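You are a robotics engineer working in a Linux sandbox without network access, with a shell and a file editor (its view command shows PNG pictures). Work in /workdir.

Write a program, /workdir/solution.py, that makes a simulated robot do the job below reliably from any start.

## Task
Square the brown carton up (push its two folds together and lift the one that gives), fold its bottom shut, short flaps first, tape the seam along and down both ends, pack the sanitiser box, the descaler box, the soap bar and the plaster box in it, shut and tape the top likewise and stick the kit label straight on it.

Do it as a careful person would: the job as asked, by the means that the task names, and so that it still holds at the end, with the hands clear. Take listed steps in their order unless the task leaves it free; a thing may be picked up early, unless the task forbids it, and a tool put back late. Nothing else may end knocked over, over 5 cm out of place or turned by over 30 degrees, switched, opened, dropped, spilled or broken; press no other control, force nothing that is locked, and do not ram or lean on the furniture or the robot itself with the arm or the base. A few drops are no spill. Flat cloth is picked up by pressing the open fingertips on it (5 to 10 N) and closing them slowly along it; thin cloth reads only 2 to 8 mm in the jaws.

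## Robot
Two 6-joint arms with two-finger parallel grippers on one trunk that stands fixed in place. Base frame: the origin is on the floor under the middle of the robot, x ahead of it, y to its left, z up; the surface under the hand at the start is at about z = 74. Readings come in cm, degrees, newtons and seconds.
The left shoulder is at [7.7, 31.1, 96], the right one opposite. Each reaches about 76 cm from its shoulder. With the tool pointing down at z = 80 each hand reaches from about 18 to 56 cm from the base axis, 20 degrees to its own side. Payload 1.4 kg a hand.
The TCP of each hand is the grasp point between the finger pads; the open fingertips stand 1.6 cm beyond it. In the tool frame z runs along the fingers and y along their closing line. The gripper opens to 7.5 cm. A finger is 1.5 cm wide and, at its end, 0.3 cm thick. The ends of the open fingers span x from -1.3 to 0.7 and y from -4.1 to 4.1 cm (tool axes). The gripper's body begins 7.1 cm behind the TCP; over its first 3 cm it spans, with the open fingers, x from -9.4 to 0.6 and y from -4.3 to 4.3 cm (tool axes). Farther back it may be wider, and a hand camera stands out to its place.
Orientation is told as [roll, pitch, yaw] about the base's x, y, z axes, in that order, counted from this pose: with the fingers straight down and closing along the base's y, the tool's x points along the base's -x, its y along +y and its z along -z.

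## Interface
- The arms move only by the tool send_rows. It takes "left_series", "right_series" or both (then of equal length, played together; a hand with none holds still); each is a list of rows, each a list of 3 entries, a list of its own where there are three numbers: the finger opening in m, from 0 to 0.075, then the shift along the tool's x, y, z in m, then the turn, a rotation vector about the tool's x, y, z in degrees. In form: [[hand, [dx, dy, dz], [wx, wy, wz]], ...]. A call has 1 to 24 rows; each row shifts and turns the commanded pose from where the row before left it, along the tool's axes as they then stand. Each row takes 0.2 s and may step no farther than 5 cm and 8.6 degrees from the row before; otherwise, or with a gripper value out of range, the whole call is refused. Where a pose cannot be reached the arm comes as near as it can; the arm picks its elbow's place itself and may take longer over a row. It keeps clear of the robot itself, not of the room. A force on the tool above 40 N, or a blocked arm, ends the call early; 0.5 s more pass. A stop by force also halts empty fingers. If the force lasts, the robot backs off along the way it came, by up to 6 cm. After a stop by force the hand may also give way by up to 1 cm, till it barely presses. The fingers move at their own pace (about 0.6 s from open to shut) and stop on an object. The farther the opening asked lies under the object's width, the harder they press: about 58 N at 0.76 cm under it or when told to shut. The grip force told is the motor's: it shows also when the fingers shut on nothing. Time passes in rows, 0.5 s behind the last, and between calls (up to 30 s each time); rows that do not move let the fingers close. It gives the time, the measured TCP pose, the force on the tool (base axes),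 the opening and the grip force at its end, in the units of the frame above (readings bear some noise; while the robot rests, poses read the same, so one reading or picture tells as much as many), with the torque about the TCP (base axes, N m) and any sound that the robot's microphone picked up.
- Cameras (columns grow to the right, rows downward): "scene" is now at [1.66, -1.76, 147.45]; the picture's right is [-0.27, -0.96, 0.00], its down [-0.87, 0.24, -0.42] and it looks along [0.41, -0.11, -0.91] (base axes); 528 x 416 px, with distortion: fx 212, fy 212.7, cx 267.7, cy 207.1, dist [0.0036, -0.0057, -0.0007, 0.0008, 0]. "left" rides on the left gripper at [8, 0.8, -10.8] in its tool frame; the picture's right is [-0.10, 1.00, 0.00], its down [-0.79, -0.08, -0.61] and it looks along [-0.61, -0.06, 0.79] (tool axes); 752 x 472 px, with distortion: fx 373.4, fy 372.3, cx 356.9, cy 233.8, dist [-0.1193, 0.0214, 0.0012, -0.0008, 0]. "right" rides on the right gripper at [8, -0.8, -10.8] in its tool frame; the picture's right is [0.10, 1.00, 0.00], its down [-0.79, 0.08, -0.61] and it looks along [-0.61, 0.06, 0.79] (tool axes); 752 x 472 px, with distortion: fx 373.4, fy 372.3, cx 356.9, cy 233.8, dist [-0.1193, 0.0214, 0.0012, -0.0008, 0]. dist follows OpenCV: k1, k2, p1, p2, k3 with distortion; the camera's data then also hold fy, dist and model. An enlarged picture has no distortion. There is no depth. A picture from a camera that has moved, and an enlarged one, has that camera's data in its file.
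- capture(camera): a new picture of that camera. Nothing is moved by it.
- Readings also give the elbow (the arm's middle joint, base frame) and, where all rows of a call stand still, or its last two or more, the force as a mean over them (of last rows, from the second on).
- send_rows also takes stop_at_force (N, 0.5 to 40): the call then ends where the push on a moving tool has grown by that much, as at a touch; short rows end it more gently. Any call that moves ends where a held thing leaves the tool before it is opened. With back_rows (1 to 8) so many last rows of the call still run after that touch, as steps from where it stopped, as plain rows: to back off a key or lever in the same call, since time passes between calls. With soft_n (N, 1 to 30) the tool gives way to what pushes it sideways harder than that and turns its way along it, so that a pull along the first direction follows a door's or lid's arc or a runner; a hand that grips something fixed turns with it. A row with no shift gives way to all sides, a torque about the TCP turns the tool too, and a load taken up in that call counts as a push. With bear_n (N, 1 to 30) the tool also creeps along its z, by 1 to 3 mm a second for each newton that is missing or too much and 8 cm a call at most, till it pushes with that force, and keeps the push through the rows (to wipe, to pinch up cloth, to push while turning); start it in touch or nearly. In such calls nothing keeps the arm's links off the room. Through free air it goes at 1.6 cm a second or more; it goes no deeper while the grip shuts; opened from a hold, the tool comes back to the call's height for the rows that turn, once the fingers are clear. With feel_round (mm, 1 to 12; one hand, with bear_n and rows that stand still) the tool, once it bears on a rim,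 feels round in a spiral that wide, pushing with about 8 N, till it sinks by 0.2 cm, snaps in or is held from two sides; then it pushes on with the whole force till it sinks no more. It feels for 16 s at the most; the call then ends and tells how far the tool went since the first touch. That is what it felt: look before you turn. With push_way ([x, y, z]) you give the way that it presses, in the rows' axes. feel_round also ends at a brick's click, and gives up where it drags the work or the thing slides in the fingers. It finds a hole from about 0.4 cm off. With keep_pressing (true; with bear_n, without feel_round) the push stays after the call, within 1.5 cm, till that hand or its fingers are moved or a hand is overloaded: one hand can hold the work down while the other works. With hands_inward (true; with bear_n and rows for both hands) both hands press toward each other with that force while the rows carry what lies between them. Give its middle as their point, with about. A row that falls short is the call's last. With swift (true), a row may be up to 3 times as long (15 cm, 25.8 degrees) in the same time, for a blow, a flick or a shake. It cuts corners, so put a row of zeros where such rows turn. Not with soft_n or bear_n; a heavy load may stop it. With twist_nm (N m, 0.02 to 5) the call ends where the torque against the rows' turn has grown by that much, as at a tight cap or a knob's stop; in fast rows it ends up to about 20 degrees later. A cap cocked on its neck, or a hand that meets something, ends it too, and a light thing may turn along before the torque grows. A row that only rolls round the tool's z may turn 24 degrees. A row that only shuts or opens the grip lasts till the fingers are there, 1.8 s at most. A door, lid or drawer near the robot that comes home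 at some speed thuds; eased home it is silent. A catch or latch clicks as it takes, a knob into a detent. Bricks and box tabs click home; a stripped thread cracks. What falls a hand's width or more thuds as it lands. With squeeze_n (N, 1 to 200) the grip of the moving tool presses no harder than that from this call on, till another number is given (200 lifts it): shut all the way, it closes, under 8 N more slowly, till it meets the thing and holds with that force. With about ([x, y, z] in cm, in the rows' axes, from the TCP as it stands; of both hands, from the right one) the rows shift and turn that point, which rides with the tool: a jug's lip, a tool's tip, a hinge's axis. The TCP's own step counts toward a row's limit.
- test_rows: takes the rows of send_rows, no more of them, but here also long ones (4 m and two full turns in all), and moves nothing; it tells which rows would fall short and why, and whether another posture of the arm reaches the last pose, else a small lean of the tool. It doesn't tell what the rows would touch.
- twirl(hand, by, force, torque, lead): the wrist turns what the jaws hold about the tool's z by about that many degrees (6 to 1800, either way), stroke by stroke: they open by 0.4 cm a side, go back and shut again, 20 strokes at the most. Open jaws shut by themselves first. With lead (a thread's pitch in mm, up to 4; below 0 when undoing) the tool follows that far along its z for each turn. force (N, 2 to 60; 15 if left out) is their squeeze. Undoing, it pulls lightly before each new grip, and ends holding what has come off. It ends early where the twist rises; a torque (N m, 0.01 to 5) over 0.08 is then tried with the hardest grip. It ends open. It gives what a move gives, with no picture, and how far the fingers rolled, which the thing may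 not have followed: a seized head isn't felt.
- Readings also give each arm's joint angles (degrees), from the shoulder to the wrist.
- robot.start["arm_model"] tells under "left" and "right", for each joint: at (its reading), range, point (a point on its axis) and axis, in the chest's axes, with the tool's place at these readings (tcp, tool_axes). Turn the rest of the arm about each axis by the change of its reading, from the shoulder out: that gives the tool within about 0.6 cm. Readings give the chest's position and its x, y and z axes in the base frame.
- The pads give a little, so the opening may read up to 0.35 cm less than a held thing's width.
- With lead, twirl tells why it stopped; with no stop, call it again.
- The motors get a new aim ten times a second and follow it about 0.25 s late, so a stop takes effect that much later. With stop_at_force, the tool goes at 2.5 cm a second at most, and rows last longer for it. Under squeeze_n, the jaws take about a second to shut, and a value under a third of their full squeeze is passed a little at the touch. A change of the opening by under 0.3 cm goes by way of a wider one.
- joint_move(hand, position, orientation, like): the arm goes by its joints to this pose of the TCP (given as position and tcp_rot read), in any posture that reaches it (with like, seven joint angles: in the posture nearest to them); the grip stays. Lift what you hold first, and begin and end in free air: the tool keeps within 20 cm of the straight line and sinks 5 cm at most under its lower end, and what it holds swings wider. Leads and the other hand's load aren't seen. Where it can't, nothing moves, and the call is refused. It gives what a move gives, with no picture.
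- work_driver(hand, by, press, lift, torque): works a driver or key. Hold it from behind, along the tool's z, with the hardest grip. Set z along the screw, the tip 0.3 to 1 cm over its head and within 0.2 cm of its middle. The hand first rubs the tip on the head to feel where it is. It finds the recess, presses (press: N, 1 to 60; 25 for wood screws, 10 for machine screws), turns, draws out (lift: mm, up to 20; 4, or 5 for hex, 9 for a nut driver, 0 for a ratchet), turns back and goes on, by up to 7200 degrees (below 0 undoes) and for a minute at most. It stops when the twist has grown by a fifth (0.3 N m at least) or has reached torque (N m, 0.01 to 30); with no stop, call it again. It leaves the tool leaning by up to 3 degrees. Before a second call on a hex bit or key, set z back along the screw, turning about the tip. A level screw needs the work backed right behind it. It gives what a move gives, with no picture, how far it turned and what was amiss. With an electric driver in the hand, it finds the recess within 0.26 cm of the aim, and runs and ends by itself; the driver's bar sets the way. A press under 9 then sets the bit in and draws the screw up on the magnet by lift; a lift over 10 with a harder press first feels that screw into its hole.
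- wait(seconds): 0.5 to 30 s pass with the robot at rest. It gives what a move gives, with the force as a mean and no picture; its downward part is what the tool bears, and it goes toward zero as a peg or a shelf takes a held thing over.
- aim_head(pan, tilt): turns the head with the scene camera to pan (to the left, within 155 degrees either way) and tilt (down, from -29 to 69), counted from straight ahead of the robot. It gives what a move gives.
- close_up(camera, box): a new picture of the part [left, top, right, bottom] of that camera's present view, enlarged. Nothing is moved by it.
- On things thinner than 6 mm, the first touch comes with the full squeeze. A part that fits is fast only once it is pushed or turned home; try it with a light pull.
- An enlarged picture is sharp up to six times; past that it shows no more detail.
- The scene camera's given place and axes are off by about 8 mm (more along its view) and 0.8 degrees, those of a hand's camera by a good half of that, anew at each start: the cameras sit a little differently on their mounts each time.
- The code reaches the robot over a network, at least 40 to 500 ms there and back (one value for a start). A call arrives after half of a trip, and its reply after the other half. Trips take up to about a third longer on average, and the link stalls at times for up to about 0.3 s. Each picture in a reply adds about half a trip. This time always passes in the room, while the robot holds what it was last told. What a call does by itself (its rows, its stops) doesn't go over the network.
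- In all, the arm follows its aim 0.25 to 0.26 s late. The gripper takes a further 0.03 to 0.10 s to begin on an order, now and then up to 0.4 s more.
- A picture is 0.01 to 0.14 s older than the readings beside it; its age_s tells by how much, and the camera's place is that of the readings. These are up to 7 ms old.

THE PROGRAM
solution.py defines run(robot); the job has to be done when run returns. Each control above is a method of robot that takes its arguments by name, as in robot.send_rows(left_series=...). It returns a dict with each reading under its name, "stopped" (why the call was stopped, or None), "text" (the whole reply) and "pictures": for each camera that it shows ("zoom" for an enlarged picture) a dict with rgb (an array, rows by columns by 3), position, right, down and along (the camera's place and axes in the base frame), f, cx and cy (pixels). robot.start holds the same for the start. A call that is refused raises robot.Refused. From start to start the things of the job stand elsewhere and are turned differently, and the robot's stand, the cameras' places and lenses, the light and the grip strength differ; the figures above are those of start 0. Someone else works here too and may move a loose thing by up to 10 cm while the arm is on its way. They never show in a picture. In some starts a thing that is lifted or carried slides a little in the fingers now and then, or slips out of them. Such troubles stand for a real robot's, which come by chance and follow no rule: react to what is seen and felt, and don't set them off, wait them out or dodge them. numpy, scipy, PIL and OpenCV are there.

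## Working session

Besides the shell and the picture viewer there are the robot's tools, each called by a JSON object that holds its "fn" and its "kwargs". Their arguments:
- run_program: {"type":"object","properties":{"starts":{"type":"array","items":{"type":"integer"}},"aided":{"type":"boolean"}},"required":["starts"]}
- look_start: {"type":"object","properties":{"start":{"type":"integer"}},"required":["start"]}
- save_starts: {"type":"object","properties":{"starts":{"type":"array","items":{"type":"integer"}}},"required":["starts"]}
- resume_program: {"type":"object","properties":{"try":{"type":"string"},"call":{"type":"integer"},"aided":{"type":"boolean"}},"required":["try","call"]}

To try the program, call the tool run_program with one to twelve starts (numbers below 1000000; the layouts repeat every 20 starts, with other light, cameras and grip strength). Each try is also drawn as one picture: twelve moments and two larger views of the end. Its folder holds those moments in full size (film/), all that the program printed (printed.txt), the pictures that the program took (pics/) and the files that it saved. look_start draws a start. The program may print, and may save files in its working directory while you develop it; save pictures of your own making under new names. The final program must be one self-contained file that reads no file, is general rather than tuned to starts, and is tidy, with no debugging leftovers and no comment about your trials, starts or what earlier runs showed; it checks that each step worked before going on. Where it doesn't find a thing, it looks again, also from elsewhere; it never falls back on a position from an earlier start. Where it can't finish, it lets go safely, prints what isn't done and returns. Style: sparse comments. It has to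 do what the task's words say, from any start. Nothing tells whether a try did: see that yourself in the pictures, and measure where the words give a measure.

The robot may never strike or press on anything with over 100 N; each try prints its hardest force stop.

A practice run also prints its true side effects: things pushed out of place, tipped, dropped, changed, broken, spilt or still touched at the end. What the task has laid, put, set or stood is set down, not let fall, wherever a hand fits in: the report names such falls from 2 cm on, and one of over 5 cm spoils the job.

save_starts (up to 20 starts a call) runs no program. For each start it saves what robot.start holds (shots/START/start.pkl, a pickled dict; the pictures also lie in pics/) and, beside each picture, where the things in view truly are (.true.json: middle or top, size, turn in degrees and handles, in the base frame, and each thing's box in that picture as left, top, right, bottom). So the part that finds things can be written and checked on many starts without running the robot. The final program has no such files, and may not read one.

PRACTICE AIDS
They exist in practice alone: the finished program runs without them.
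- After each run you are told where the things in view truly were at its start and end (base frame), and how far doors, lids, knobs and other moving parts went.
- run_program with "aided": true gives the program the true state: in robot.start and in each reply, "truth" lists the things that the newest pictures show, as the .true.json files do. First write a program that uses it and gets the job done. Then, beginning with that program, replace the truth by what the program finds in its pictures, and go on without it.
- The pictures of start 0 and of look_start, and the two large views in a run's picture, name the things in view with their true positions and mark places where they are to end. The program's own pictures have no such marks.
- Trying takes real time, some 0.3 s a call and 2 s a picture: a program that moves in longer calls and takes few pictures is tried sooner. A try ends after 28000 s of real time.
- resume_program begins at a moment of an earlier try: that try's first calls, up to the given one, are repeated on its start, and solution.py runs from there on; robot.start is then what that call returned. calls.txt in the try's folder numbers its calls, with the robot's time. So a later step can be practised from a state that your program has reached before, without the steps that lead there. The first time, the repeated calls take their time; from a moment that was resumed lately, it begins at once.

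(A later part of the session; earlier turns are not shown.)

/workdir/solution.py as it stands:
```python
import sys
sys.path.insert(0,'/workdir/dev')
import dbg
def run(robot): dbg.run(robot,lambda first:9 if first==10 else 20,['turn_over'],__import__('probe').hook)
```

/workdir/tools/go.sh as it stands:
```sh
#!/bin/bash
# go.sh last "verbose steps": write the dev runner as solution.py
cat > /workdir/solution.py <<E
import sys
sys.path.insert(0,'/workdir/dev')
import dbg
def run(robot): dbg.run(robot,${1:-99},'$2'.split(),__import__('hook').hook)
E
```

```bash
cd /workdir; cat src/a_kin.py src/b_motion.py
```

```text
import contextlib
import itertools
from collections import namedtuple

import cv2
import numpy as np
from scipy import ndimage, optimize
from scipy.spatial import distance
from scipy.spatial.transform import Rotation

LEFT, RIGHT = HANDS = ('left', 'right')
OTHER = {LEFT: RIGHT, RIGHT: LEFT}
X, Y, Z = np.eye(3)
ZERO = np.zeros(3)
DOWN = np.diag([-1.0, 1.0, -1.0])


class Trouble(Exception):
    """A step did not work."""


def vec(*values):
    return np.array(values, float)


def unit(v):
    return np.asarray(v, float) / np.linalg.norm(v)


def norm(v):
    return float(np.linalg.norm(v))


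def wrap(angle, period=360.0):
    return (angle + period / 2) % period - period / 2


def sin(angle):
    return np.sin(np.radians(angle))


def cos(angle):
    return np.cos(np.radians(angle))


def bearing(v):
    return float(np.degrees(np.arctan2(v[1], v[0])))


def rot(rotvec):
    return cv2.Rodrigues(np.radians(np.asarray(rotvec, float)))[0]


def rotvec(R):
    return Rotation.from_matrix(R).as_rotvec(degrees=True)


def Rx(angle):
    return rot(angle * X)


def Ry(angle):
    return rot(angle * Y)


def Rz(angle):
    return rot(angle * Z)


def frame(z, x):
    z = unit(z)
    x = unit(x - z * np.dot(x, z))
    return np.column_stack([x, np.cross(z, x), z])


# ---------------------------------------------------------------- arms

class Arm:
    """Kinematics and compliance of one arm (cm, degrees, newtons).

    The joints lie off their motors' readings by offsets, which leave the TCP where it is read in the home posture."""

    LOW = vec(-148, -88, 2, -88, 2, -118)
    HIGH = vec(173, 118, 175, 88, 178, 118)
    HOME = vec(0, 30, 100, 50, 90, 0)
    UPPER, FORE, LINK, BEND = 26.4, 25.23, 7.4, 13.76
    TIP = vec(4.45, 0, 16.63)
    STIFFNESS = np.radians(vec(8000, 8000, 8000, 1000, 1000, 1000))
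    FRICTION = vec(0.28, 0.48, 0.65, 0.77, 0.75, 0.76)
    LOAD_FRICTION = vec(0, 0.43, 0.2, 0.62, 0.85, 0) / 30

    def __init__(self, name, offsets=np.zeros(6)):
        self.side = 1 if name == RIGHT else -1
        self.base = vec(6, -30 * self.side, 96)
        self.offsets = offsets
        self.base = self.base + self.pose(self.HOME)[0] - self.pose(self.HOME + offsets)[0]

    def chain(self, q):
        """Shoulder, elbow, two wrist joints, TCP and the tool's axes."""
        out = vec(cos(q[0]), self.side * sin(q[0]), 0)
        points = [self.base + 2 * out]
        pitch = q[1] + q[2] + q[3]
        for length, angle in (self.UPPER, q[1]), (self.FORE, q[1] + q[2] - self.BEND), (self.LINK, pitch):
            points.append(points[-1] + length * (out * sin(angle) + Z * cos(angle)))
        R = Rz(self.side * q[0]) @ Ry(pitch - 180) @ Rx(self.side * (90 - q[4])) @ Rz(-self.side * q[5]) @ DOWN
        return points + [points[-1] + R @ self.TIP], R

    def pose(self, q):
        points, R = self.chain(q)
        return points[-1], R

    def solve(self, p, R):
        """Joint angles for a pose and the room left to the limits (below 0: out of reach)."""
        wrist = p - R @ self.TIP - self.base
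        azimuth = bearing(wrist)
        M = Rz(-azimuth) @ R @ DOWN
        pitch = (np.degrees(np.arctan2(M[0, 2], M[2, 2])) + 240) % 360 - 60
        lean = -np.degrees(np.arcsin(np.clip(M[1, 2], -1, 1)))
        roll = np.degrees(np.arctan2(M[1, 0], M[1, 1]))
        r = np.hypot(*wrist[:2]) - 2 - self.LINK * sin(pitch)
        h = wrist[2] - self.LINK * cos(pitch)
        span = np.hypot(r, h)
        a, b = self.UPPER, self.FORE
        elbow = np.degrees(np.arccos(np.clip((span ** 2 - a * a - b * b) / (2 * a * b), -1, 1)))
        shoulder = np.degrees(np.arctan2(r, h) - np.arctan2(b * sin(elbow), a + b * cos(elbow)))
        elbow += self.BEND
        q = vec(self.side * azimuth, shoulder, elbow, pitch - shoulder - elbow, 90 - self.side * lean, -self.side * roll)
        motors = q - self.offsets
        return q, min((motors - self.LOW).min(), (self.HIGH - motors).min(), 4 * (a + b - span - 0.5))

    def jacobian(self, q):
        (_, *points), R = self.chain(q)
        out = vec(cos(q[0]), self.side * sin(q[0]), 0)
        across = np.cross(Z, out)
        pitch = q[1] + q[2] + q[3]
        lean = self.side * (out * cos(pitch) - Z * sin(pitch))
        axes = [self.side * Z, across, across, across, lean, self.side * R[:, 2]]
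        pivots = [self.base, self.base + 2 * out, points[0], points[1], points[2], points[2]]
        return np.array([np.r_[np.cross(a, points[-1] - o), a] for a, o in zip(axes, pivots)]).T

    def deflection(self, q, load):
        """How far the joints' aims must lead for the tool to exert this force and torque."""
        return self.jacobian(q).T @ load / self.STIFFNESS

    def friction(self, q):
        return self.FRICTION + self.LOAD_FRICTION * abs(self.jacobian(q)[2])

    def load(self, q, deflection):
        return np.linalg.lstsq(self.jacobian(q).T, deflection * self.STIFFNESS, rcond=1e-4)[0]


Way = namedtuple('Way', 'p R force torque grip', defaults=(None, ZERO, ZERO, None))


def tip(point, R, force=ZERO, grip=None):
    """The way that has the fingertips at a point, pressing with a force."""
    reach = 1.4 * R[:, 2]
    return Way(point - reach, R, force, np.cross(reach, force), grip)


def lean(toward, angle, x):
    """Tool axes that point down, the fingertips ahead toward one side by this angle."""
    return frame(unit(toward) * sin(angle) - Z * cos(angle), x)


def raised(way, by):
    return way._replace(p=way.p + by * Z)


class Hand:
    """What one hand was last told: the pose it should have and the command that leads it there."""

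    MOST_LEAD = 10.6

    def __init__(self, name, reading):
        self.name = name
        self.arm = self.motors = Arm(name)
        self.grip = float(np.clip(reading[name + '_opening'], 0, 7.5))
        self.most_lead = self.MOST_LEAD
        self.read(reading)
        self.rest()
        self.adrift = True

    def read(self, reading):
        self.joints = reading[self.name + '_joint angles']
        self.told = (vec(*reading[self.name + '_position']),
                     Rotation.from_euler('xyz', reading[self.name + '_tcp_rot'], degrees=True).as_matrix() @ DOWN)
        self.q = self.motors.solve(*self.told)[0] + self.arm.offsets
        self.p, self.R = self.arm.pose(self.q)
        self.force = vec(*reading[self.name + '_force'])
        self.opening = reading[self.name + '_opening']

    @property
    def fingertip(self):
        return self.p + 1.4 * self.R[:, 2]

    def rest(self):
        self.goal = Way(self.p, self.R, grip=self.grip)
        self.command = self.told
        self.lead = np.zeros(6)

    def swing(self, *ways):
        """Ways that lead through the given ones by even turns of the joints."""
        out, last = [], self.goal
        for way in ways:
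            way = self.complete(way, last)
            a, b = (self.arm.solve(w.p, w.R)[0] for w in (last, way))
            count = 1 + int(abs(b - a).max() / 10)
            for k in range(1, count):
                p, R = self.arm.pose(a + (b - a) * k / count)
                out.append(between(last, way, k / count)._replace(p=p, R=R))
            out.append(way)
            last = way
        return out

    def complete(self, way, before):
        return Way(np.asarray(way.p, float), before.R if way.R is None else way.R, np.asarray(way.force, float),
                   np.asarray(way.torque, float), before.grip if way.grip is None else way.grip)

    def commands(self, ways):
        """Commanded poses for these ways, with the joints' give and friction allowed for."""
        arm, lead, out = self.arm, self.lead, []
        last = arm.solve(self.goal.p, self.goal.R)[0]
        for way in ways:
            q, room = arm.solve(way.p, way.R)
            if room < (-2 if way is ways[-1] else -20):
                raise Trouble(f'the {self.name} hand cannot reach {way.p.round()}')
            friction = arm.friction(q)
            lead = np.clip(lead + 3 * (q - last), np.minimum(lead, -friction), np.maximum(lead, friction))
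            give = lead + arm.deflection(q, np.r_[way.force, way.torque])
            aim = q + give * min(1, self.most_lead / (norm(arm.pose(q + give)[0] - way.p) + 1e-6))
            aim = np.clip(aim - arm.offsets, arm.LOW + 0.5, arm.HIGH - 0.5)
            aim[2] = max(aim[2], arm.BEND + 8)
            out.append((way, self.motors.pose(aim), lead))
            last = q
        return out


def between(a, b, t):
    return Way(a.p + t * (b.p - a.p), a.R @ rot(t * rotvec(a.R.T @ b.R)), a.force + t * (b.force - a.force),
               a.torque + t * (b.torque - a.torque), b.grip)


class Body:
    """The robot with both hands."""

    def __init__(self, robot):
        self.robot = robot
        self.hands = {name: Hand(name, robot.start) for name in HANDS}
        self.left, self.right = self.hands[LEFT], self.hands[RIGHT]
        self.reply = robot.start
        self.sounds = ''

    def call(self, control, **arguments):
        try:
            self.reply = getattr(self.robot, control)(**arguments)
        except self.robot.Refused as refusal:
            raise Trouble(f'{control} was refused: {refusal}') from None
        self.sounds += ''.join(line for line in self.reply['text'].splitlines() if line.startswith('heard'))
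        for hand in self.hands.values():
            if hand.name + '_position' in self.reply:
                hand.read(self.reply)
        return self.reply

    def move(self, step=3.0, hold=0, **tracks):
        """Leads the hands named through their ways, in step with each other."""
        options = {key: tracks.pop(key) for key in list(tracks) if key not in HANDS}
        tracks = {name: [ways] if isinstance(ways, Way) else list(ways) for name, ways in tracks.items()}
        dense = {name: [] for name in tracks}
        last = {name: self.hands[name].goal for name in tracks}
        for i in range(max(map(len, tracks.values()))):
            goal = {name: self.hands[name].complete(ways[min(i, len(ways) - 1)], last[name])
                    for name, ways in tracks.items()}
            count = 1 + int(max(max(norm(goal[n].p - last[n].p), norm(rotvec(last[n].R.T @ goal[n].R)) / 2,
                                    norm(goal[n].force - last[n].force) / 2) for n in tracks) / step)
            for name in tracks:
                dense[name] += [between(last[name], goal[name], (k + 1) / count) for k in range(count)]
                self.hands[name].grip = goal[name].grip
            last = goal
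        goals = {name: last.get(name, hand.goal) for name, hand in self.hands.items()}
        if self.play({name: self.hands[name].commands(ways + ways[-1:] * hold) for name, ways in dense.items()}, **options):
            return
        stop = self.reply['stopped']
        hand = self.left if LEFT in stop else self.right
        goal = goals[hand.name]
        if 'blocked' not in stop or norm(goal.force) < 7 or norm(goal.p - hand.p) > 2.5 or hand.most_lead < 7:
            raise Trouble(f'a move was stopped: {stop}')
        # A hand that presses too hard counts as blocked, and both hands go slack: press again, more lightly.
        hand.most_lead *= 0.86
        self.move(step=1.5, **goals)

    def play(self, plans, **options):
        """Sends the commands as rows, and tells whether all of them were played."""
        rows = {name: [] for name in plans}
        pose = {name: self.hands[name].command for name in plans}
        for entries in zip(*plans.values()):
            steps = {name: (entry[1][0] - pose[name][0], rotvec(pose[name][1].T @ entry[1][1]))
                     for name, entry in zip(plans, entries)}
            parts = 1 + int(max(max(norm(shift) / 4.9, norm(turn) / 8.4) for shift, turn in steps.values()))
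            for name, (way, _, lead) in zip(plans, entries):
                shift, turn = steps[name][0] / parts, steps[name][1] / parts
                for _ in range(parts):
                    p, R = pose[name]
                    pose[name] = (p + shift, R @ rot(turn))
                    rows[name].append(([way.grip / 100, (R.T @ shift / 100).tolist(), turn.tolist()],
                                       way, pose[name], lead))
        while any(rows.values()):
            batch = {name: entries[:24] for name, entries in rows.items()}
            rows = {name: entries[24:] for name, entries in rows.items()}
            reply = self.call('send_rows', **{name + '_series': [e[0] for e in entries]
                                              for name, entries in batch.items()}, **options)
            for name, entries in batch.items():
                hand = self.hands[name]
                _, hand.goal, hand.command, hand.lead = entries[-1]
            if reply['stopped']:
                for hand in self.hands.values():
                    hand.rest()
                    hand.adrift = True
                return False
        return True

    def align(self, name):
        """A stop leaves the command only roughly known; a move by the joints, in free air, sets it anew."""
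        hand = self.hands[name]
        if hand.adrift:
            p, R = hand.command
            angles = Rotation.from_matrix(R @ DOWN).as_euler('xyz', degrees=True)
            self.call('joint_move', hand=name, position=p.tolist(), orientation=angles.tolist(), like=hand.joints)
            hand.adrift = False

    def touch(self, name, way, force=6):
        """Goes toward a way until the hand meets something, and tells whether it did."""
        try:
            self.move(step=0.3, stop_at_force=force, **{name: way})
        except Trouble:
            if not self.reply.get('stopped'):
                raise
        return bool(self.reply['stopped'])

    def settle(self, *names, within=0.2, tries=2):
        """In free air: takes out what friction has left between the hands and their goals."""
        for _ in range(tries):
            off = [hand for hand in map(self.hands.get, names) if norm(hand.p - hand.goal.p) > within]
            if not off:
                break
            for hand in off:
                error, friction = hand.arm.solve(hand.goal.p, hand.goal.R)[0] - hand.q, hand.arm.friction(hand.q)
                pull = hand.lead + error
                enough = np.sign(error) * np.clip(abs(pull), 0.85 * friction, 2.5)
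                hand.lead = np.where(abs(error) > np.where(pull * error > 0, 0.1, 0.25) * friction, enough, hand.lead)
            self.move(hold=1, **{hand.name: hand.goal._replace(grip=None) for hand in off})

    def set_grip(self, name, opening, **options):
        self.move(hold=3, **{name: self.hands[name].goal._replace(grip=opening)}, **options)
```

```bash
cd /workdir; tools/go.sh 10 "tape"; cat src/c_room.py src/d_sight.py
```

```text
# ---------------------------------------------------------------- room

TABLE = 74.0
Block = namedtuple('Block', 'centre R half')


class Place:
    """A frame on the table: u ahead along its yaw, v to the left of that."""

    def __init__(self, origin, yaw):
        self.o = vec(origin[0], origin[1], TABLE)
        self.yaw = float(yaw)
        self.R = Rz(yaw)
        self.u, self.v = self.R[:, 0], self.R[:, 1]

    def __call__(self, a, b, z=0.0):
        return self.o + a * self.u + b * self.v + z * Z

    def local(self, p):
        return (np.asarray(p, float) - self.o) @ self.R

    def outline(self, a, b, z=0.5):
        """Points round the rectangle that spans these two ranges."""
        corners = [self(a[i], b[j], z) for i, j in ((0, 0), (0, 1), (1, 1), (1, 0), (0, 0))]
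        return np.vstack([np.linspace(p, q, 9) for p, q in zip(corners, corners[1:])])

    def toward(self, other, t):
        return Place(self.o + t * (other.o - self.o), self.yaw + t * wrap(other.yaw - self.yaw))

    def block(self, a, b, z):
        """The block that spans these three ranges."""
        low, high = np.array([a, b, z], float).T
        return Block(self(*(low + high) / 2), self.R, (high - low) / 2)


def gaps(balls, blocks):
    """How far each block is from the nearest ball (x, y, z, radius)."""
    centres, axes, halves = (np.array(part) for part in zip(*blocks))
    out = abs((balls[None, :, :3] - centres[:, None]) @ axes) - halves[:, None]
    return (np.linalg.norm(np.maximum(out, 0), axis=2) + np.minimum(out.max(axis=2), 0) - balls[:, 3]).min(axis=1)


class Mover(Body):
    """The robot among the things that it knows of."""

    FINGER = np.array([(x, r, z, r) for z, r, back in ((1.1, 0.35, -0.6), (-0.8, 0.45, -2.4), (-2.6, 0.7, -4.2),
                                                       (-4.4, 0.95, -6.2), (-6.2, 1.2, -9.8))
                       for x in np.linspace(0.6 - r, back + r, 2 + int(-back / 3))])
    PALM = np.array([(x, y, -8.2, 1.9) for x in (-8.3, -4.6, -1) for y in (-3, 0, 3)]
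                    + [(-4.6, 0, -12.5, 3.3), (1, 0, -12.6, 0.9), (4.5, 0, -12.6, 0.9), (8.2, 0, -12.3, 2)])
    DETOURS = [vec(*lift, 0, 0, 0) for lift in ((0, -12, 0), (0, -25, 5), (-20, -12, 0), (-35, -25, 10), (0, -30, 25))]

    def __init__(self, robot):
        super().__init__(robot)
        self.things = {'table': [Block(vec(60, 0, TABLE - 20), np.eye(3), vec(60, 150, 20))],
                       'stand': [Block(vec(0, 0, 86), np.eye(3), vec(14.3, 60, 3.5)),
                                 Block(vec(0, 0, 120), np.eye(3), vec(4, 4, 40))]}
        self.loads = {name: np.zeros((0, 4)) for name in HANDS}

    def blocks(self, skip=()):
        return [block for key, blocks in self.things.items() if key not in skip for block in blocks]

    def gap(self, points, skip=()):
        """How near these points come to a thing that is on or by the table."""
        points = np.reshape(points, (-1, 3))
        return gaps(np.c_[points, np.zeros(len(points))], self.blocks(('table', *skip))).min()

    def balls(self, name, q, grip):
        (_, elbow, bend, wrist, p), R = self.hands[name].arm.chain(q)
        finger = self.FINGER + vec(0, grip / 2, 0, 0)
        hand = np.vstack([finger, finger * vec(1, -1, 1, 1), self.PALM, self.loads[name]])
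        hand[:, :3] = p + hand[:, :3] @ R.T
        motor = wrist + 4.5 * np.cross(unit(wrist - bend), Rz(self.hands[name].arm.side * q[0]) @ Y)
        arm = [np.r_[wrist, 4.5], np.r_[motor, 4], np.r_[bend, 5]]
        arm += [np.r_[bend + t * (elbow - bend), 4.2] for t in (0.25, 0.5, 0.75, 1)]
        return np.vstack([hand, arm])

    def clearance(self, name, qs, grip, skip=(), beside=None):
        """The gaps from an arm in these postures to each block and to the other arm, where that stands or will."""
        balls = np.vstack([self.balls(name, q, grip) for q in qs])
        found = gaps(balls, self.blocks(skip))
        if 'arm' in skip:
            return found
        other = self.hands[OTHER[name]]
        way = other.complete(beside or other.goal, other.goal)
        theirs = self.balls(other.name, other.arm.solve(way.p, way.R)[0], way.grip)
        return np.r_[found, (distance.cdist(balls[:, :3], theirs[:, :3]) - balls[:, 3:] - theirs[:, 3]).min() - 2]

    def ease(self, name, ways, skip=(), beside=None):
        """How freely a hand can take these ways: its joints' room in degrees, or five for each cm of gap."""
        hand = self.hands[name]
        qs, rooms = zip(*[hand.arm.solve(way.p, way.R) for way in ways])
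        if min(rooms) < -5:
            return min(rooms) - 50
        return min(14, *rooms, 5 * self.clearance(name, qs, max(way.grip or 0 for way in ways), skip, beside).min())

    def choose(self, name, options, ways_of, skip=(), beside=None):
        return max(options, key=lambda option: self.ease(name, ways_of(option), skip, beside))

    def route(self, name, way, skip=()):
        """Ways from where the hand is to this one, round whatever is between."""
        hand = self.hands[name]
        arm, way = hand.arm, hand.complete(way, hand.goal)
        first, last = (arm.solve(w.p, w.R)[0] for w in (hand.goal, way))
        grip = max(way.grip, hand.opening)
        wanted = np.minimum(3.5, self.clearance(name, [first, last], grip, skip)) - 0.3

        def detours(q):
            p, R = arm.pose(q)
            lifts = [lifted for lifted, room in (arm.solve(p + by * Z, R) for by in (7, 15)) if room > 1]
            return [[]] + [[via] for via in lifts + [np.clip(q + d, arm.LOW + 4, arm.HIGH - 4) for d in self.DETOURS]]
        paths = [[first, *a, *b, last] for a in detours(first) for b in detours(last)]
        best = (-np.inf, None)
        for path in sorted(paths, key=lambda path: abs(np.diff(path, axis=0))[:, :3].sum()):
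            qs = [q for a, b in zip(path, path[1:]) for q in np.linspace(a, b, 2 + int(abs(b - a).max() / 3))]
            best = max(best, ((self.clearance(name, qs, grip, skip) - wanted).min(), path), key=lambda pair: pair[0])
            if best[0] >= 0:
                break
        return hand.swing(*[Way(*arm.pose(q), way.force, way.torque, way.grip) for q in best[1][1:-1]], way)

    def travel(self, name, way, skip=(), **options):
        self.move(**{name: self.route(name, way, skip)}, **options)


# ---------------------------------------------------------------- pictures

# hue, its spread, least and most saturation, and a chroma that is enough under a highlight
CARD, TAPE, SLATE = (31, 13, 0.24, 0.58, 9), (29, 13, 0.58, 2, 9), (220, 40, 0.075, 0.5, 9)
RED, GREEN = (0, 14, 0.45, 2, 0.13), (140, 30, 0.33, 2, 0.1)
BLUE, ORANGE = (222, 22, 0.45, 2, 0.12), (24, 11, 0.56, 2, 0.36)
GREY = 0.42


def step(x, width):
    return np.clip(0.5 + x / width, 0, 1)


def cuboid(centre, R, half):
    return centre + np.array([(i, j, k) for i in (-1, 1) for j in (-1, 1) for k in (-1, 1)]) * half @ R.T


def climb(score, start, steps, rounds=2):
    """The nearby values with the highest score."""
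    best = np.array(start, float)
    for k in range(rounds):
        simplex = best + np.vstack([0 * best, np.diag(steps) * (-0.5) ** k])
        best = optimize.minimize(lambda x: -score(x), best, method='Nelder-Mead',
                                 options={'initial_simplex': simplex, 'maxfev': 45 * len(best), 'xatol': 0.03,
                                          'fatol': np.inf}).x
    return best


def white_of(rgb):
    """The colour that grey has in a picture of a mostly grey room."""
    pixels = np.asarray(rgb, float).reshape(-1, 3)
    pixels = pixels[(pixels.min(axis=1) > 40) & (pixels.max(axis=1) < 245)]
    light = pixels.mean(axis=1, keepdims=True)
    return np.median(pixels / light, axis=0) * np.median(light) / GREY


class View:
    """A picture, with its colour cast taken out and its camera's pose corrected for the mount."""

    def __init__(self, picture, mount=np.zeros(6), white=255.0):
        self.picture = picture
        self.rgb = cv2.GaussianBlur((np.asarray(picture['rgb']) / white).astype(np.float32), (0, 0), 0.7)
        self.hue, self.saturation, self.value = cv2.split(cv2.cvtColor(self.rgb, cv2.COLOR_RGB2HSV))
        self.light = np.log(self.rgb.mean(axis=2) + 0.03)
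        self.clear = np.ones_like(self.light)
        self.size = vec(*self.light.shape[::-1])
        self.f, self.centre = picture['f'], vec(picture['cx'], picture['cy'])
        self.remount(mount)

    def remount(self, mount):
        axes = frame(vec(*self.picture['along']), vec(*self.picture['right']))
        self.eye, self.R = self.picture['position'] + axes @ mount[:3], axes @ rot(mount[3:])
        return self

    def project(self, points):
        local = (np.asarray(points, float) - self.eye) @ self.R
        return self.centre + self.f * local[..., :2] / np.maximum(local[..., 2:], 1)

    def scale(self, point):
        """Pixels for each cm at this point."""
        return self.f / max(1, (point - self.eye) @ self.R[:, 2])

    def lift(self, pixels, z):
        """The points at this height that are seen at these pixels."""
        rays = ((np.asarray(pixels, float) - self.centre) / self.f) @ self.R[:, :2].T + self.R[:, 2]
        return self.eye + rays * (z - self.eye[2]) / rays[..., 2:]

    def box(self, points):
        """The part of the picture round these points, in the picture's own shape."""
        pixels = self.project(points)
        low, high = pixels.min(axis=0), pixels.max(axis=0)
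        half = min(0.5, ((high - low) / self.size).max() / 2) * self.size
        middle = np.clip((low + high) / 2, half, self.size - half)
        return np.r_[middle - half, middle + half].round().astype(int).tolist()

    def tint(self, colour):
        hue, spread, least, most, chroma = colour
        strong = np.maximum(step(self.saturation - least, 0.08), step(self.saturation * self.value - chroma, 0.04))
        return (step(spread - abs(wrap(self.hue - hue)), 6) * strong * step(most - self.saturation, 0.08)
                * step(self.value - 0.07, 0.04)).astype(np.float32)

    def sample(self, image, points):
        pixels = self.project(points)
        return ndimage.map_coordinates(image, [pixels[..., 1], pixels[..., 0]], order=1)

    def cover(self, solids):
        """The pixels that these convex solids, each given by its corners, take up."""
        canvas = np.zeros(self.light.shape, np.uint8)
        for corners in solids:
            hull = cv2.convexHull(np.clip(16 * self.project(corners), -1e6, 1e6).round().astype(np.int32))
            cv2.fillConvexPoly(canvas, hull, 1, shift=4)
        return canvas

    def hide(self, solids=(), balls=()):
        canvas = self.cover(solids)
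        for ball in balls:
            cv2.circle(canvas, self.project(ball[:3]).astype(int).tolist(), int(ball[3] * self.scale(ball[:3])), 1, -1)
        self.clear[canvas > 0] = 0

    def total(self, image, solids):
        canvas = self.cover(solids)
        return cv2.mean(image, canvas)[0] * cv2.countNonZero(canvas)

    def share(self, mask, solids):
        """How much of what can be seen of these solids lies in the mask."""
        return self.total(mask * self.clear, solids) / max(1, self.total(self.clear, solids))

    def blobs(self, mask, z, join=0.5, thin=0.3):
        """The patches of a mask, largest first, each as its area in cm2 and its pixels."""
        scale = self.scale(self.lift(self.size / 2, z))
        mask = (mask * self.clear > 0.5).astype(np.uint8)
        for operation, width in (cv2.MORPH_CLOSE, join), (cv2.MORPH_OPEN, thin):
            kernel = cv2.getStructuringElement(cv2.MORPH_ELLIPSE, (int(width * scale) | 1,) * 2)
            mask = cv2.morphologyEx(mask, operation, kernel)
        _, labels, stats, centres = cv2.connectedComponentsWithStats(mask)
        return [(stats[k, 4] / self.scale(self.lift(centres[k], z)) ** 2, np.argwhere(labels == k)[:, ::-1])
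                for k in 1 + np.argsort(-stats[1:, 4])[:8]]

    def patch(self, pixels):
        """The mask of the hull of these pixels."""
        canvas = np.zeros_like(self.light)
        return cv2.fillConvexPoly(canvas, cv2.convexHull(pixels.astype(np.int32)), 1)

    def centred(self, solids_of, pose, pixels, z):
        """The pose (x, y, ...) shifted so that its solids lie over these pixels."""
        target = self.lift(pixels.mean(axis=0), z)
        pose = np.r_[target[:2], pose[2:]]
        moments = cv2.moments(self.cover(solids_of(pose)))
        if moments['m00']:
            pose[:2] += (target - self.lift(vec(moments['m10'], moments['m01']) / moments['m00'], z))[:2]
        return pose

    def edges(self):
        """A function that tells how clear an edge runs through points along given ways, from 0 to 1."""
        scale = self.scale(self.lift(self.size / 2, TABLE + 8))
        smooth = cv2.GaussianBlur(self.light, (0, 0), 0.08 * scale)
        gy, gx = (scale * g for g in np.gradient(smooth))
        tensor = [cv2.GaussianBlur(g, (0, 0), 0.16 * scale) for g in (gx * gx, gx * gy, gy * gy)]
        tensor = np.dstack(tensor + [self.clear])

        def strength(points, ways):
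            pixels = self.project(points)
            along = self.project(points + ways) - pixels
            length = np.linalg.norm(along, axis=1) + 1e-6
            c, s = along.T / length
            xx, xy, yy, clear = cv2.remap(tensor, pixels[None].astype(np.float32), None, cv2.INTER_LINEAR)[0].T
            across = np.sqrt(np.maximum(0, (xx - yy) * (s * s - c * c) - 4 * xy * s * c))
            return across / (across + 0.25), clear * length / scale
        return strength
```

```bash
cd /workdir; cat src/e_things.py
```

```text
# ---------------------------------------------------------------- the carton

NEAR, PORT, FAR, STARBOARD = range(4)
LYING, INVERTED, UPRIGHT, FACING, AVERTED = 'lying', 'inverted', 'upright', 'facing', 'averted'
ON_END = {FACING: -90, AVERTED: 90}
LONG, SHORT, FLAP = 10.17, 7.17, 7.15


class Carton(Place):
    """The carton about its middle: u along its long walls, corner the angle between two walls, and the
    flaps' angles (0 straight, 90 shut) at the end that is up or, when it lies, to the right of u."""

    def __init__(self, stance, values):
        super().__init__(values[:2], values[2])
        self.stance, self.values = stance, np.array(values, float)
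        self.corner, self.flaps = values[3], self.values[4:]
        self.axes = self.R @ Rx(90 * (stance == LYING)) @ Ry(ON_END.get(stance, 0))
        height = {LYING: 0.3 + SHORT * sin(self.corner), INVERTED: 12.2, UPRIGHT: 5.25}.get(stance, LONG + 0.2)
        self.middle = self.o + height * Z
        self.rim = height + 5.05
        self.top = self.rim + 0.25

    def changed(self, place=None, corner=None, flaps=(), stance=None):
        values = self.values.copy()
        if place:
            values[:3] = *place.o[:2], place.yaw
        if corner:
            values[3] = corner
        for side, angle in dict(flaps).items():
            values[4 + side] = angle
        return Carton(stance or self.stance, values)

    def panels(self):
        """Four walls and their flaps, each as a corner and its two sides."""
        s, t = LONG * X, SHORT * vec(cos(self.corner), sin(self.corner), 0)
        corners = [-s - t, t - s, s + t, s - t, -s - t]
        panels = []
        for side, angle in enumerate(self.flaps):
            first, run = corners[side], corners[side + 1] - corners[side]
            way, rim = unit(run), 4.7 + 0.35 * (side % 2)
            inward = vec(way[1], -way[0], 0)
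            panels += [(first - 5.05 * Z, run, (5.05 + rim) * Z),
                       (first + 0.35 * way + rim * Z, run - 0.7 * way, FLAP * (inward * sin(angle) + Z * cos(angle)))]
            if self.stance in (LYING, INVERTED):
                panels.append((first + 0.35 * way - 5.05 * Z, run - 0.7 * way, (5.05 - rim - FLAP) * Z))
        panels = np.array(panels) @ self.axes.T
        panels[:, 0] += self.middle
        return panels

    def solids(self, panels=None):
        panels = self.panels() if panels is None else panels
        normals = np.cross(panels[:, 1], panels[:, 2])
        normals *= 0.18 / np.linalg.norm(normals, axis=1, keepdims=True)
        faces = np.array([(1, 0, 0), (1, 1, 0), (1, 0, 1), (1, 1, 1)]) @ panels
        return np.concatenate([faces + normals[:, None], faces - normals[:, None]], axis=1)

    def blocks(self):
        return [Block(first + (a + b) / 2, frame(np.cross(a, b), a), vec(norm(a) / 2, norm(b) / 2, 0.2))
                for first, a, b in self.panels()]

    def seam(self, end):
        """The middle line of a strip over the upper (1) or lower (-1) end: its near tail, its length and its far
        tail, each as points and the way that they face."""
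        tail, along = np.linspace(0.8, 3.2, 4)[:, None], np.linspace(-9, 9, 19)[:, None]
        near, far = ((side * 10.35 * X + end * (5.25 - tail) * Z, side * X) for side in (-1, 1))
        return [(self.middle + points @ self.axes.T, self.axes @ normal)
                for points, normal in (near, (along * X + end * 5.25 * Z, end * Z), far)]

    def lines(self, eye, panels):
        """Points on the panels' edges that show from the eye, each with its piece of the edge."""
        t = (np.arange(7) + 0.5) / 7
        mix = np.array([(1, a, b) for a, b in zip(np.r_[t, 0 * t, 0 * t + 1], np.r_[0 * t + 1, t, t])])
        points = (mix @ panels).reshape(-1, 3)
        ways = panels[:, [1] * 7 + [2] * 14].reshape(-1, 3) / 7
        rays = (eye - points) / np.linalg.norm(eye - points, axis=1, keepdims=True)
        dual = np.linalg.inv(np.stack([panels[:, 1], panels[:, 2], np.cross(panels[:, 1], panels[:, 2])], axis=1))
        start, slope = (points - panels[:, :1]) @ dual, rays @ dual
        reach = -start[..., 2] / (slope[..., 2] + 1e-12)
        hit = start[..., :2] + reach[..., None] * slope[..., :2]
        shown = ~((reach > 0.45) & (abs(hit - 0.5) < 0.5).all(axis=2)).any(axis=0)
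        return points[shown], ways[shown]


class CartonFit:
    """Fits the carton's outline and edges to one picture."""

    STEPS = vec(0.7, 0.7, 3, 3, 8, 8, 8, 8)

    def __init__(self, view):
        self.view = view
        self.card, self.tape = view.tint(CARD), view.tint(TAPE)
        self.evidence = (2 * self.card + self.tape - 1) * view.clear
        self.strength = view.edges()

    def score(self, carton):
        panels = carton.panels()
        strength, length = self.strength(*carton.lines(self.view.eye, panels))
        outline = self.view.total(self.evidence, carton.solids(panels)) / self.view.scale(carton.middle) ** 2
        return outline + 0.8 * (strength - 0.3) @ length

    def polish(self, carton, free, rounds=2):
        def made(x):
            values = carton.values.copy()
            values[free] = x
            return Carton(carton.stance, values)
        return made(climb(lambda x: self.score(made(x)), carton.values[free], self.STEPS[free], rounds))

    def search(self, guess, yaws):
        """The guess at each of these yaws, laid over the largest patch of card."""
        z = guess.middle[2]
        return [Carton(guess.stance, self.view.centred(lambda pose: Carton(guess.stance, pose).solids(),
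                                                       np.r_[0, 0, yaw, guess.values[3:]], pixels, z))
                for _, pixels in self.view.blobs(self.card, z, 3.5)[:1] for yaw in yaws]

    def fit(self, guess, flaps=(), corners=(), yaws=()):
        """The best fit; flaps tells for each flap that may have moved the range of its angle."""
        flaps = dict(flaps)
        guesses = [guess.changed(corner=corner) for corner in corners] or [guess]
        guesses += [found for one in guesses for found in self.search(one, yaws)]
        best = max((self.polish(one, [0, 1, 2], 1) for one in sorted(guesses, key=self.score)[-3:]), key=self.score)
        for _ in range(2):
            free = [0, 1, 2] + [3] * int(best.corner > 10)
            for side, (low, high) in flaps.items():
                cut = self.cut_edge(best) if side == NEAR else None
                if cut is None:
                    angles = np.arange(max(low, 55) if side == NEAR else low, high + 1, 2.5)
                    free += [4 + side] * (side != NEAR)
                best = max((best.changed(flaps={side: angle}) for angle in (angles if cut is None else [cut])),
                           key=self.score)
            best = self.polish(best, free)
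        return best

    def cut_edge(self, carton):
        """The near flap's angle by the flutes in its cut edge, which show unless it is bent well inward."""
        flap, angles = Flap(carton, NEAR), np.arange(-100, 45)
        lines = np.array([flap.point(angle, FLAP) for angle in angles])[:, None] + np.outer(np.arange(-5.5, 5.5, 0.09), flap.along)
        light = self.view.sample(self.view.light, lines)
        ripple = np.median(abs(light[:, 3:] - light[:, :-3]), axis=1) * self.view.sample(self.card, lines).mean(axis=1)
        return angles[ripple.argmax()] if ripple.max() > 0.13 else None

    def taped(self, carton, points):
        """At which points of its middle line the carton is of a deeper colour, or shinier, than to both sides."""
        view = self.view
        depth = np.log((view.rgb[..., 0] + 0.02) / (view.rgb[..., 2] + 0.02))

        def excess(image):
            left, *middle, right = (view.sample(image, points + b * carton.v) for b in (-5, -1, 1, 5))
            return np.array(middle) - (left + right) / 2
        return (excess(depth) + np.maximum(0, excess(view.light)) > 0.12).all(axis=0)

    def tape_score(self, carton):
        """How far the strip on the bottom shows where this stance has it."""
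        return sum((2 * self.taped(carton, points) - 1).sum()
                   for points, normal in carton.seam(1 if carton.stance == INVERTED else -1)
                   if normal @ (self.view.eye - points[0]) > 0)

    def match(self, carton):
        """How much of the fitted outline is card, and how much of the card round it is in that outline."""
        brown, solids = np.maximum(self.card, self.tape), carton.solids()
        inside = self.view.total(self.card * self.view.clear, solids)
        around = self.view.total(self.card * self.view.clear, [carton.middle + 1.25 * (s - carton.middle) for s in solids]
                                 + list(solids))
        return min(self.view.share(brown, solids), inside / max(1, around))


# ---------------------------------------------------------------- the other things

GOODS = {'sanitiser box': (GREEN, vec(8.2, 4.6, 3.6)), 'descaler box': (RED, vec(7.8, 4.4, 3.0)),
         'soap bar': (ORANGE, vec(7.5, 4.6, 2.6)), 'plaster box': (BLUE, vec(7.0, 4.2, 2.8))}
CIRCLE = np.array([(cos(a), sin(a), 0) for a in range(0, 360, 15)])
GUN_HANDLE = cuboid(vec(0.1, 0, 0), np.eye(3), vec(6.2, 1.1, 1.5))
GUN_ROLL = np.vstack([vec(12.7, 2.6, w) + 5.4 * CIRCLE for w in (-2.4, 2.4)])
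GUN_ROLLER = vec(23.3, -3.2, 0)
GUN_WEB = np.linspace((20, -3.9, 0), (23.6, -4.5, 0), 12)
GUN_HEIGHT = 2.9
LABEL = np.array([(a, b, 0) for a in (-4.5, 4.5) for b in (-3, 3)], float)
LABEL_HEIGHT = 7.5
BOARD = 0.8


class Good(Place):
    """One of the goods, lying with its length along u at some height over the table."""

    def __init__(self, name, origin, yaw, floor):
        super().__init__(origin, yaw)
        self.name, self.floor, self.size = name, floor, GOODS[name][1]
        self.middle = self(0, 0, floor + self.size[2] / 2)
        self.shape = Block(self.middle, self.R, self.size / 2)


def fit_outline(view, mask, solids_of, starts, core_of=None):
    """The x, y and yaw at which solids best hold a mask and their core is best filled by it."""
    inside, outside = mask * view.clear, (1 - mask) * view.clear

    def score(pose):
        return view.total(inside, solids_of(pose)) - view.total(outside, (core_of or solids_of)(pose))
    return climb(score, max(starts, key=score), (0.5, 0.5, 4), 3)


def find_flat(view):
    """The flat carton; the slots between its flaps tell which way round it lies."""
    fit = CartonFit(view)
    carton = fit.fit(Carton(LYING, (0, 0, 0, 3.5, 0, 0, 0, 0)), yaws=range(0, 180, 10))

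    def slots(one):
        lines = np.array([[one(a, side * b, 1.1) for side in (-1, 1) for b in range(6, 12)]
                          for a in np.arange(-3.8, -1.9, 0.1)])
        return view.sample(view.light, lines).mean(axis=1).min()
    carton = fit.polish(min(carton, carton.changed(Place(carton.o, wrap(carton.yaw + 180))), key=slots), [0, 1, 2])
    return carton if fit.match(carton) > 0.85 else None


def find_gun(view):
    """The place of the gun's handle, with u toward its roller."""
    z, red, tape = TABLE + GUN_HEIGHT, view.tint(RED), view.tint(TAPE)

    def solids(pose):
        return [vec(*pose[:2], z) + part @ Rz(pose[2]).T for part in (GUN_HANDLE, GUN_ROLL)]
    for area, pixels in view.blobs(tape, z, 1.5)[:3]:
        if area > 30:
            roll = view.lift(np.argwhere(view.patch(pixels)).mean(axis=0)[::-1], z)
            starts = [np.r_[(roll - Rz(yaw) @ GUN_ROLL.mean(axis=0))[:2], yaw] for yaw in range(0, 360, 5)]
            pose = fit_outline(view, np.maximum(red, tape), solids, starts)
            handle = solids(pose)[:1]
            if (view.share(np.maximum(red, tape), solids(pose)) > 0.8 and view.share(red, handle) > 0.6
                    and view.total(red, handle) > 12 * view.scale(roll) ** 2):
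                return Place(pose, wrap(pose[2]))
    return None


def find_good(view, name, floor):
    colour, size = GOODS[name]
    z = TABLE + floor + size[2]

    def box(pose):
        return [cuboid(*Good(name, pose, pose[2], floor).shape)]

    def lid(pose):
        return [box(pose)[0][1::2]]
    best = (0.8, None)
    for area, pixels in view.blobs(view.tint(colour), z, 2.6):
        mask = view.patch(pixels) * view.clear
        if 8 < area < 70 and (mask * (view.saturation < 0.2) * (view.value > GREY)).sum() > 0.06 * mask.sum():
            starts = [view.centred(box, vec(0, 0, yaw), np.argwhere(mask)[:, ::-1], z) for yaw in range(0, 180, 15)]
            pose = fit_outline(view, mask, box, starts, lid)
            match = min(view.share(mask, lid(pose)), view.total(mask, box(pose)) / mask.sum())
            best = max(best, (match, Good(name, pose, pose[2], floor)), key=lambda pair: pair[0])
    return best[1]


def find_label(view):
    """The place of the label, with u from its free end into its slate blue feeder, against which three edges show."""
    z, slate = TABLE + LABEL_HEIGHT, view.tint(SLATE) * (view.value < 0.45)
    sides = [([(a, 3 * side, 0) for a in np.linspace(-1.5, 4, 12)], side * Y) for side in (-1, 1)]
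    sides.append(([(4.5, b, 0) for b in np.linspace(-2.5, 2.5, 12)], X))

    def across(image, pose, offset):
        points = np.array([np.array(points) + offset * out for points, out in sides])
        return view.sample(image, vec(*pose[:2], z) + points @ Rz(pose[2]).T)

    def contrast(pose, width=0.2):
        return (across(view.light, pose, -width) - across(view.light, pose, width)).mean()
    for area, pixels in view.blobs(slate, z, 0.8, 0.8):
        paper = np.argwhere(view.patch(pixels) * (view.value > 0.55))[:, ::-1]
        if 30 < area < 260 and len(paper):
            middle = view.lift(paper.mean(axis=0), z)
            starts = [np.r_[(middle - back * Rz(yaw) @ X)[:2], yaw] for yaw in range(-180, 180, 10) for back in (0, 1, 2)]
            pose = climb(contrast, max(starts, key=lambda pose: contrast(pose, 0.8)), (0.4, 0.4, 4), 3)
            if across(slate, pose, 0.8).mean(axis=1).min() > 0.5 and across(view.value, pose, -0.4).mean(axis=1).min() > 0.55:
                return Place(pose, wrap(pose[2]))
    return None


def find_step(view, places, half):
    """Of these places, the one along whose v the table's plane most clearly turns brighter toward u."""
    across = np.linspace(-half, half, 40)[:, None]

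    def contrast(place):
        near, far = (place(a, 0) + across * place.v for a in (-0.7, 0.7))
        seen = view.sample(view.clear, near) * view.sample(view.clear, far)
        return np.mean(seen * np.clip(view.sample(view.light, far) - view.sample(view.light, near), -0.2, 0.2))
    best = max(places, key=contrast)
    return best if contrast(best) > 0.06 else None


def find_edge(view, carton):
    """The table's front edge; the robot's own stand hides one that is very near."""
    places = [Place((x, carton.o[1]), yaw) for x in np.arange(20, carton.o[0] - 7, 0.5) for yaw in range(-6, 7, 2)]
    return (places and find_step(view, places, 30)) or Place((19, 0), 0)


def find_wall(view, gun):
    """The foot of the wall to the right of the gun; where none shows, one is taken to be near."""
    places = [Place((60, y), yaw) for y in gun.o[1] - np.arange(14, 45, 0.5) for yaw in range(-96, -83, 2)]
    return find_step(view, places, 14) or Place((60, gun.o[1] - 25), -90)


def find_leaflet(view):
    """The middle of the foot of the leaflet that stands on the table, found by its drawings of cartons."""
    drawings = [view.lift(pixels, TABLE) for area, pixels in view.blobs(view.tint((27, 14, 0.3, 2, 9)), TABLE, 1, 1.2)
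                if 12 < area < 130]
    if len(drawings) < 2:
        return None
    lowest = sorted(drawings, key=lambda points: points[:, 0].min())[:2]
    x, y = lowest[0][:, 0].min(), 0.93 * np.mean([points[:, 1].mean() for points in lowest])
    places = [Place((x - back, y), yaw) for back in np.arange(-3, 9, 0.5) for yaw in range(-30, 31, 2)]
    return find_step(view, places, 16) or Place((x - 4, y), 0)


FINGERTIP = np.array([(x, y * thick, z) for z, thick, back in ((1.3, 0.3, -0.5), (-1.4, 0.65, -3.0))
                      for x in (0.6, back) for y in (-1, 1)])


def find_fingertip(view, p, R, within):
    """The pixel at which the TCP of a shut hand shows, or None; both edges of its dark grey tip must stand out."""
    scale, apex = view.scale(p), view.project(p + 1.3 * R[:, 2])
    finger = view.cover([p + FINGERTIP @ R.T])
    rim = np.ones((int(0.6 * scale) | 1,) * 2, np.uint8)
    offsets = np.dstack(np.indices(finger.shape)[::-1]) - apex
    near = np.linalg.norm(offsets, axis=2) < 2 * scale
    outside, inside = (cv2.dilate(finger, rim) - finger) * near, (finger - cv2.erode(finger, rim)) * near
    left, top, width, height = cv2.boundingRect(outside)
    way = offsets[inside > 0].mean(axis=0)
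    side = offsets @ vec(-way[1], way[0]) > 0
    tone = np.minimum(view.light, np.log(0.55)) + np.clip(2 * view.saturation - 0.3, 0, 0.5)
    score = 1.0
    for half in side, ~side:
        kernel = sum(sign * (part * half) / (part * half).sum() for sign, part in ((1.0, outside), (-1.0, inside)))
        contrast = cv2.matchTemplate(tone.astype(np.float32),
                                     kernel[top:top + height, left:left + width].astype(np.float32), cv2.TM_CCORR)
        score = score * np.sqrt(np.maximum(contrast, 0))
    rows, columns = np.indices(score.shape)
    score[np.hypot(rows - top, columns - left) > within * scale] = 0
    _, best, _, at = cv2.minMaxLoc(score)
    return view.project(p + 0.15 * R[:, 2]) + at - (left, top) if best > 0.2 else None
```

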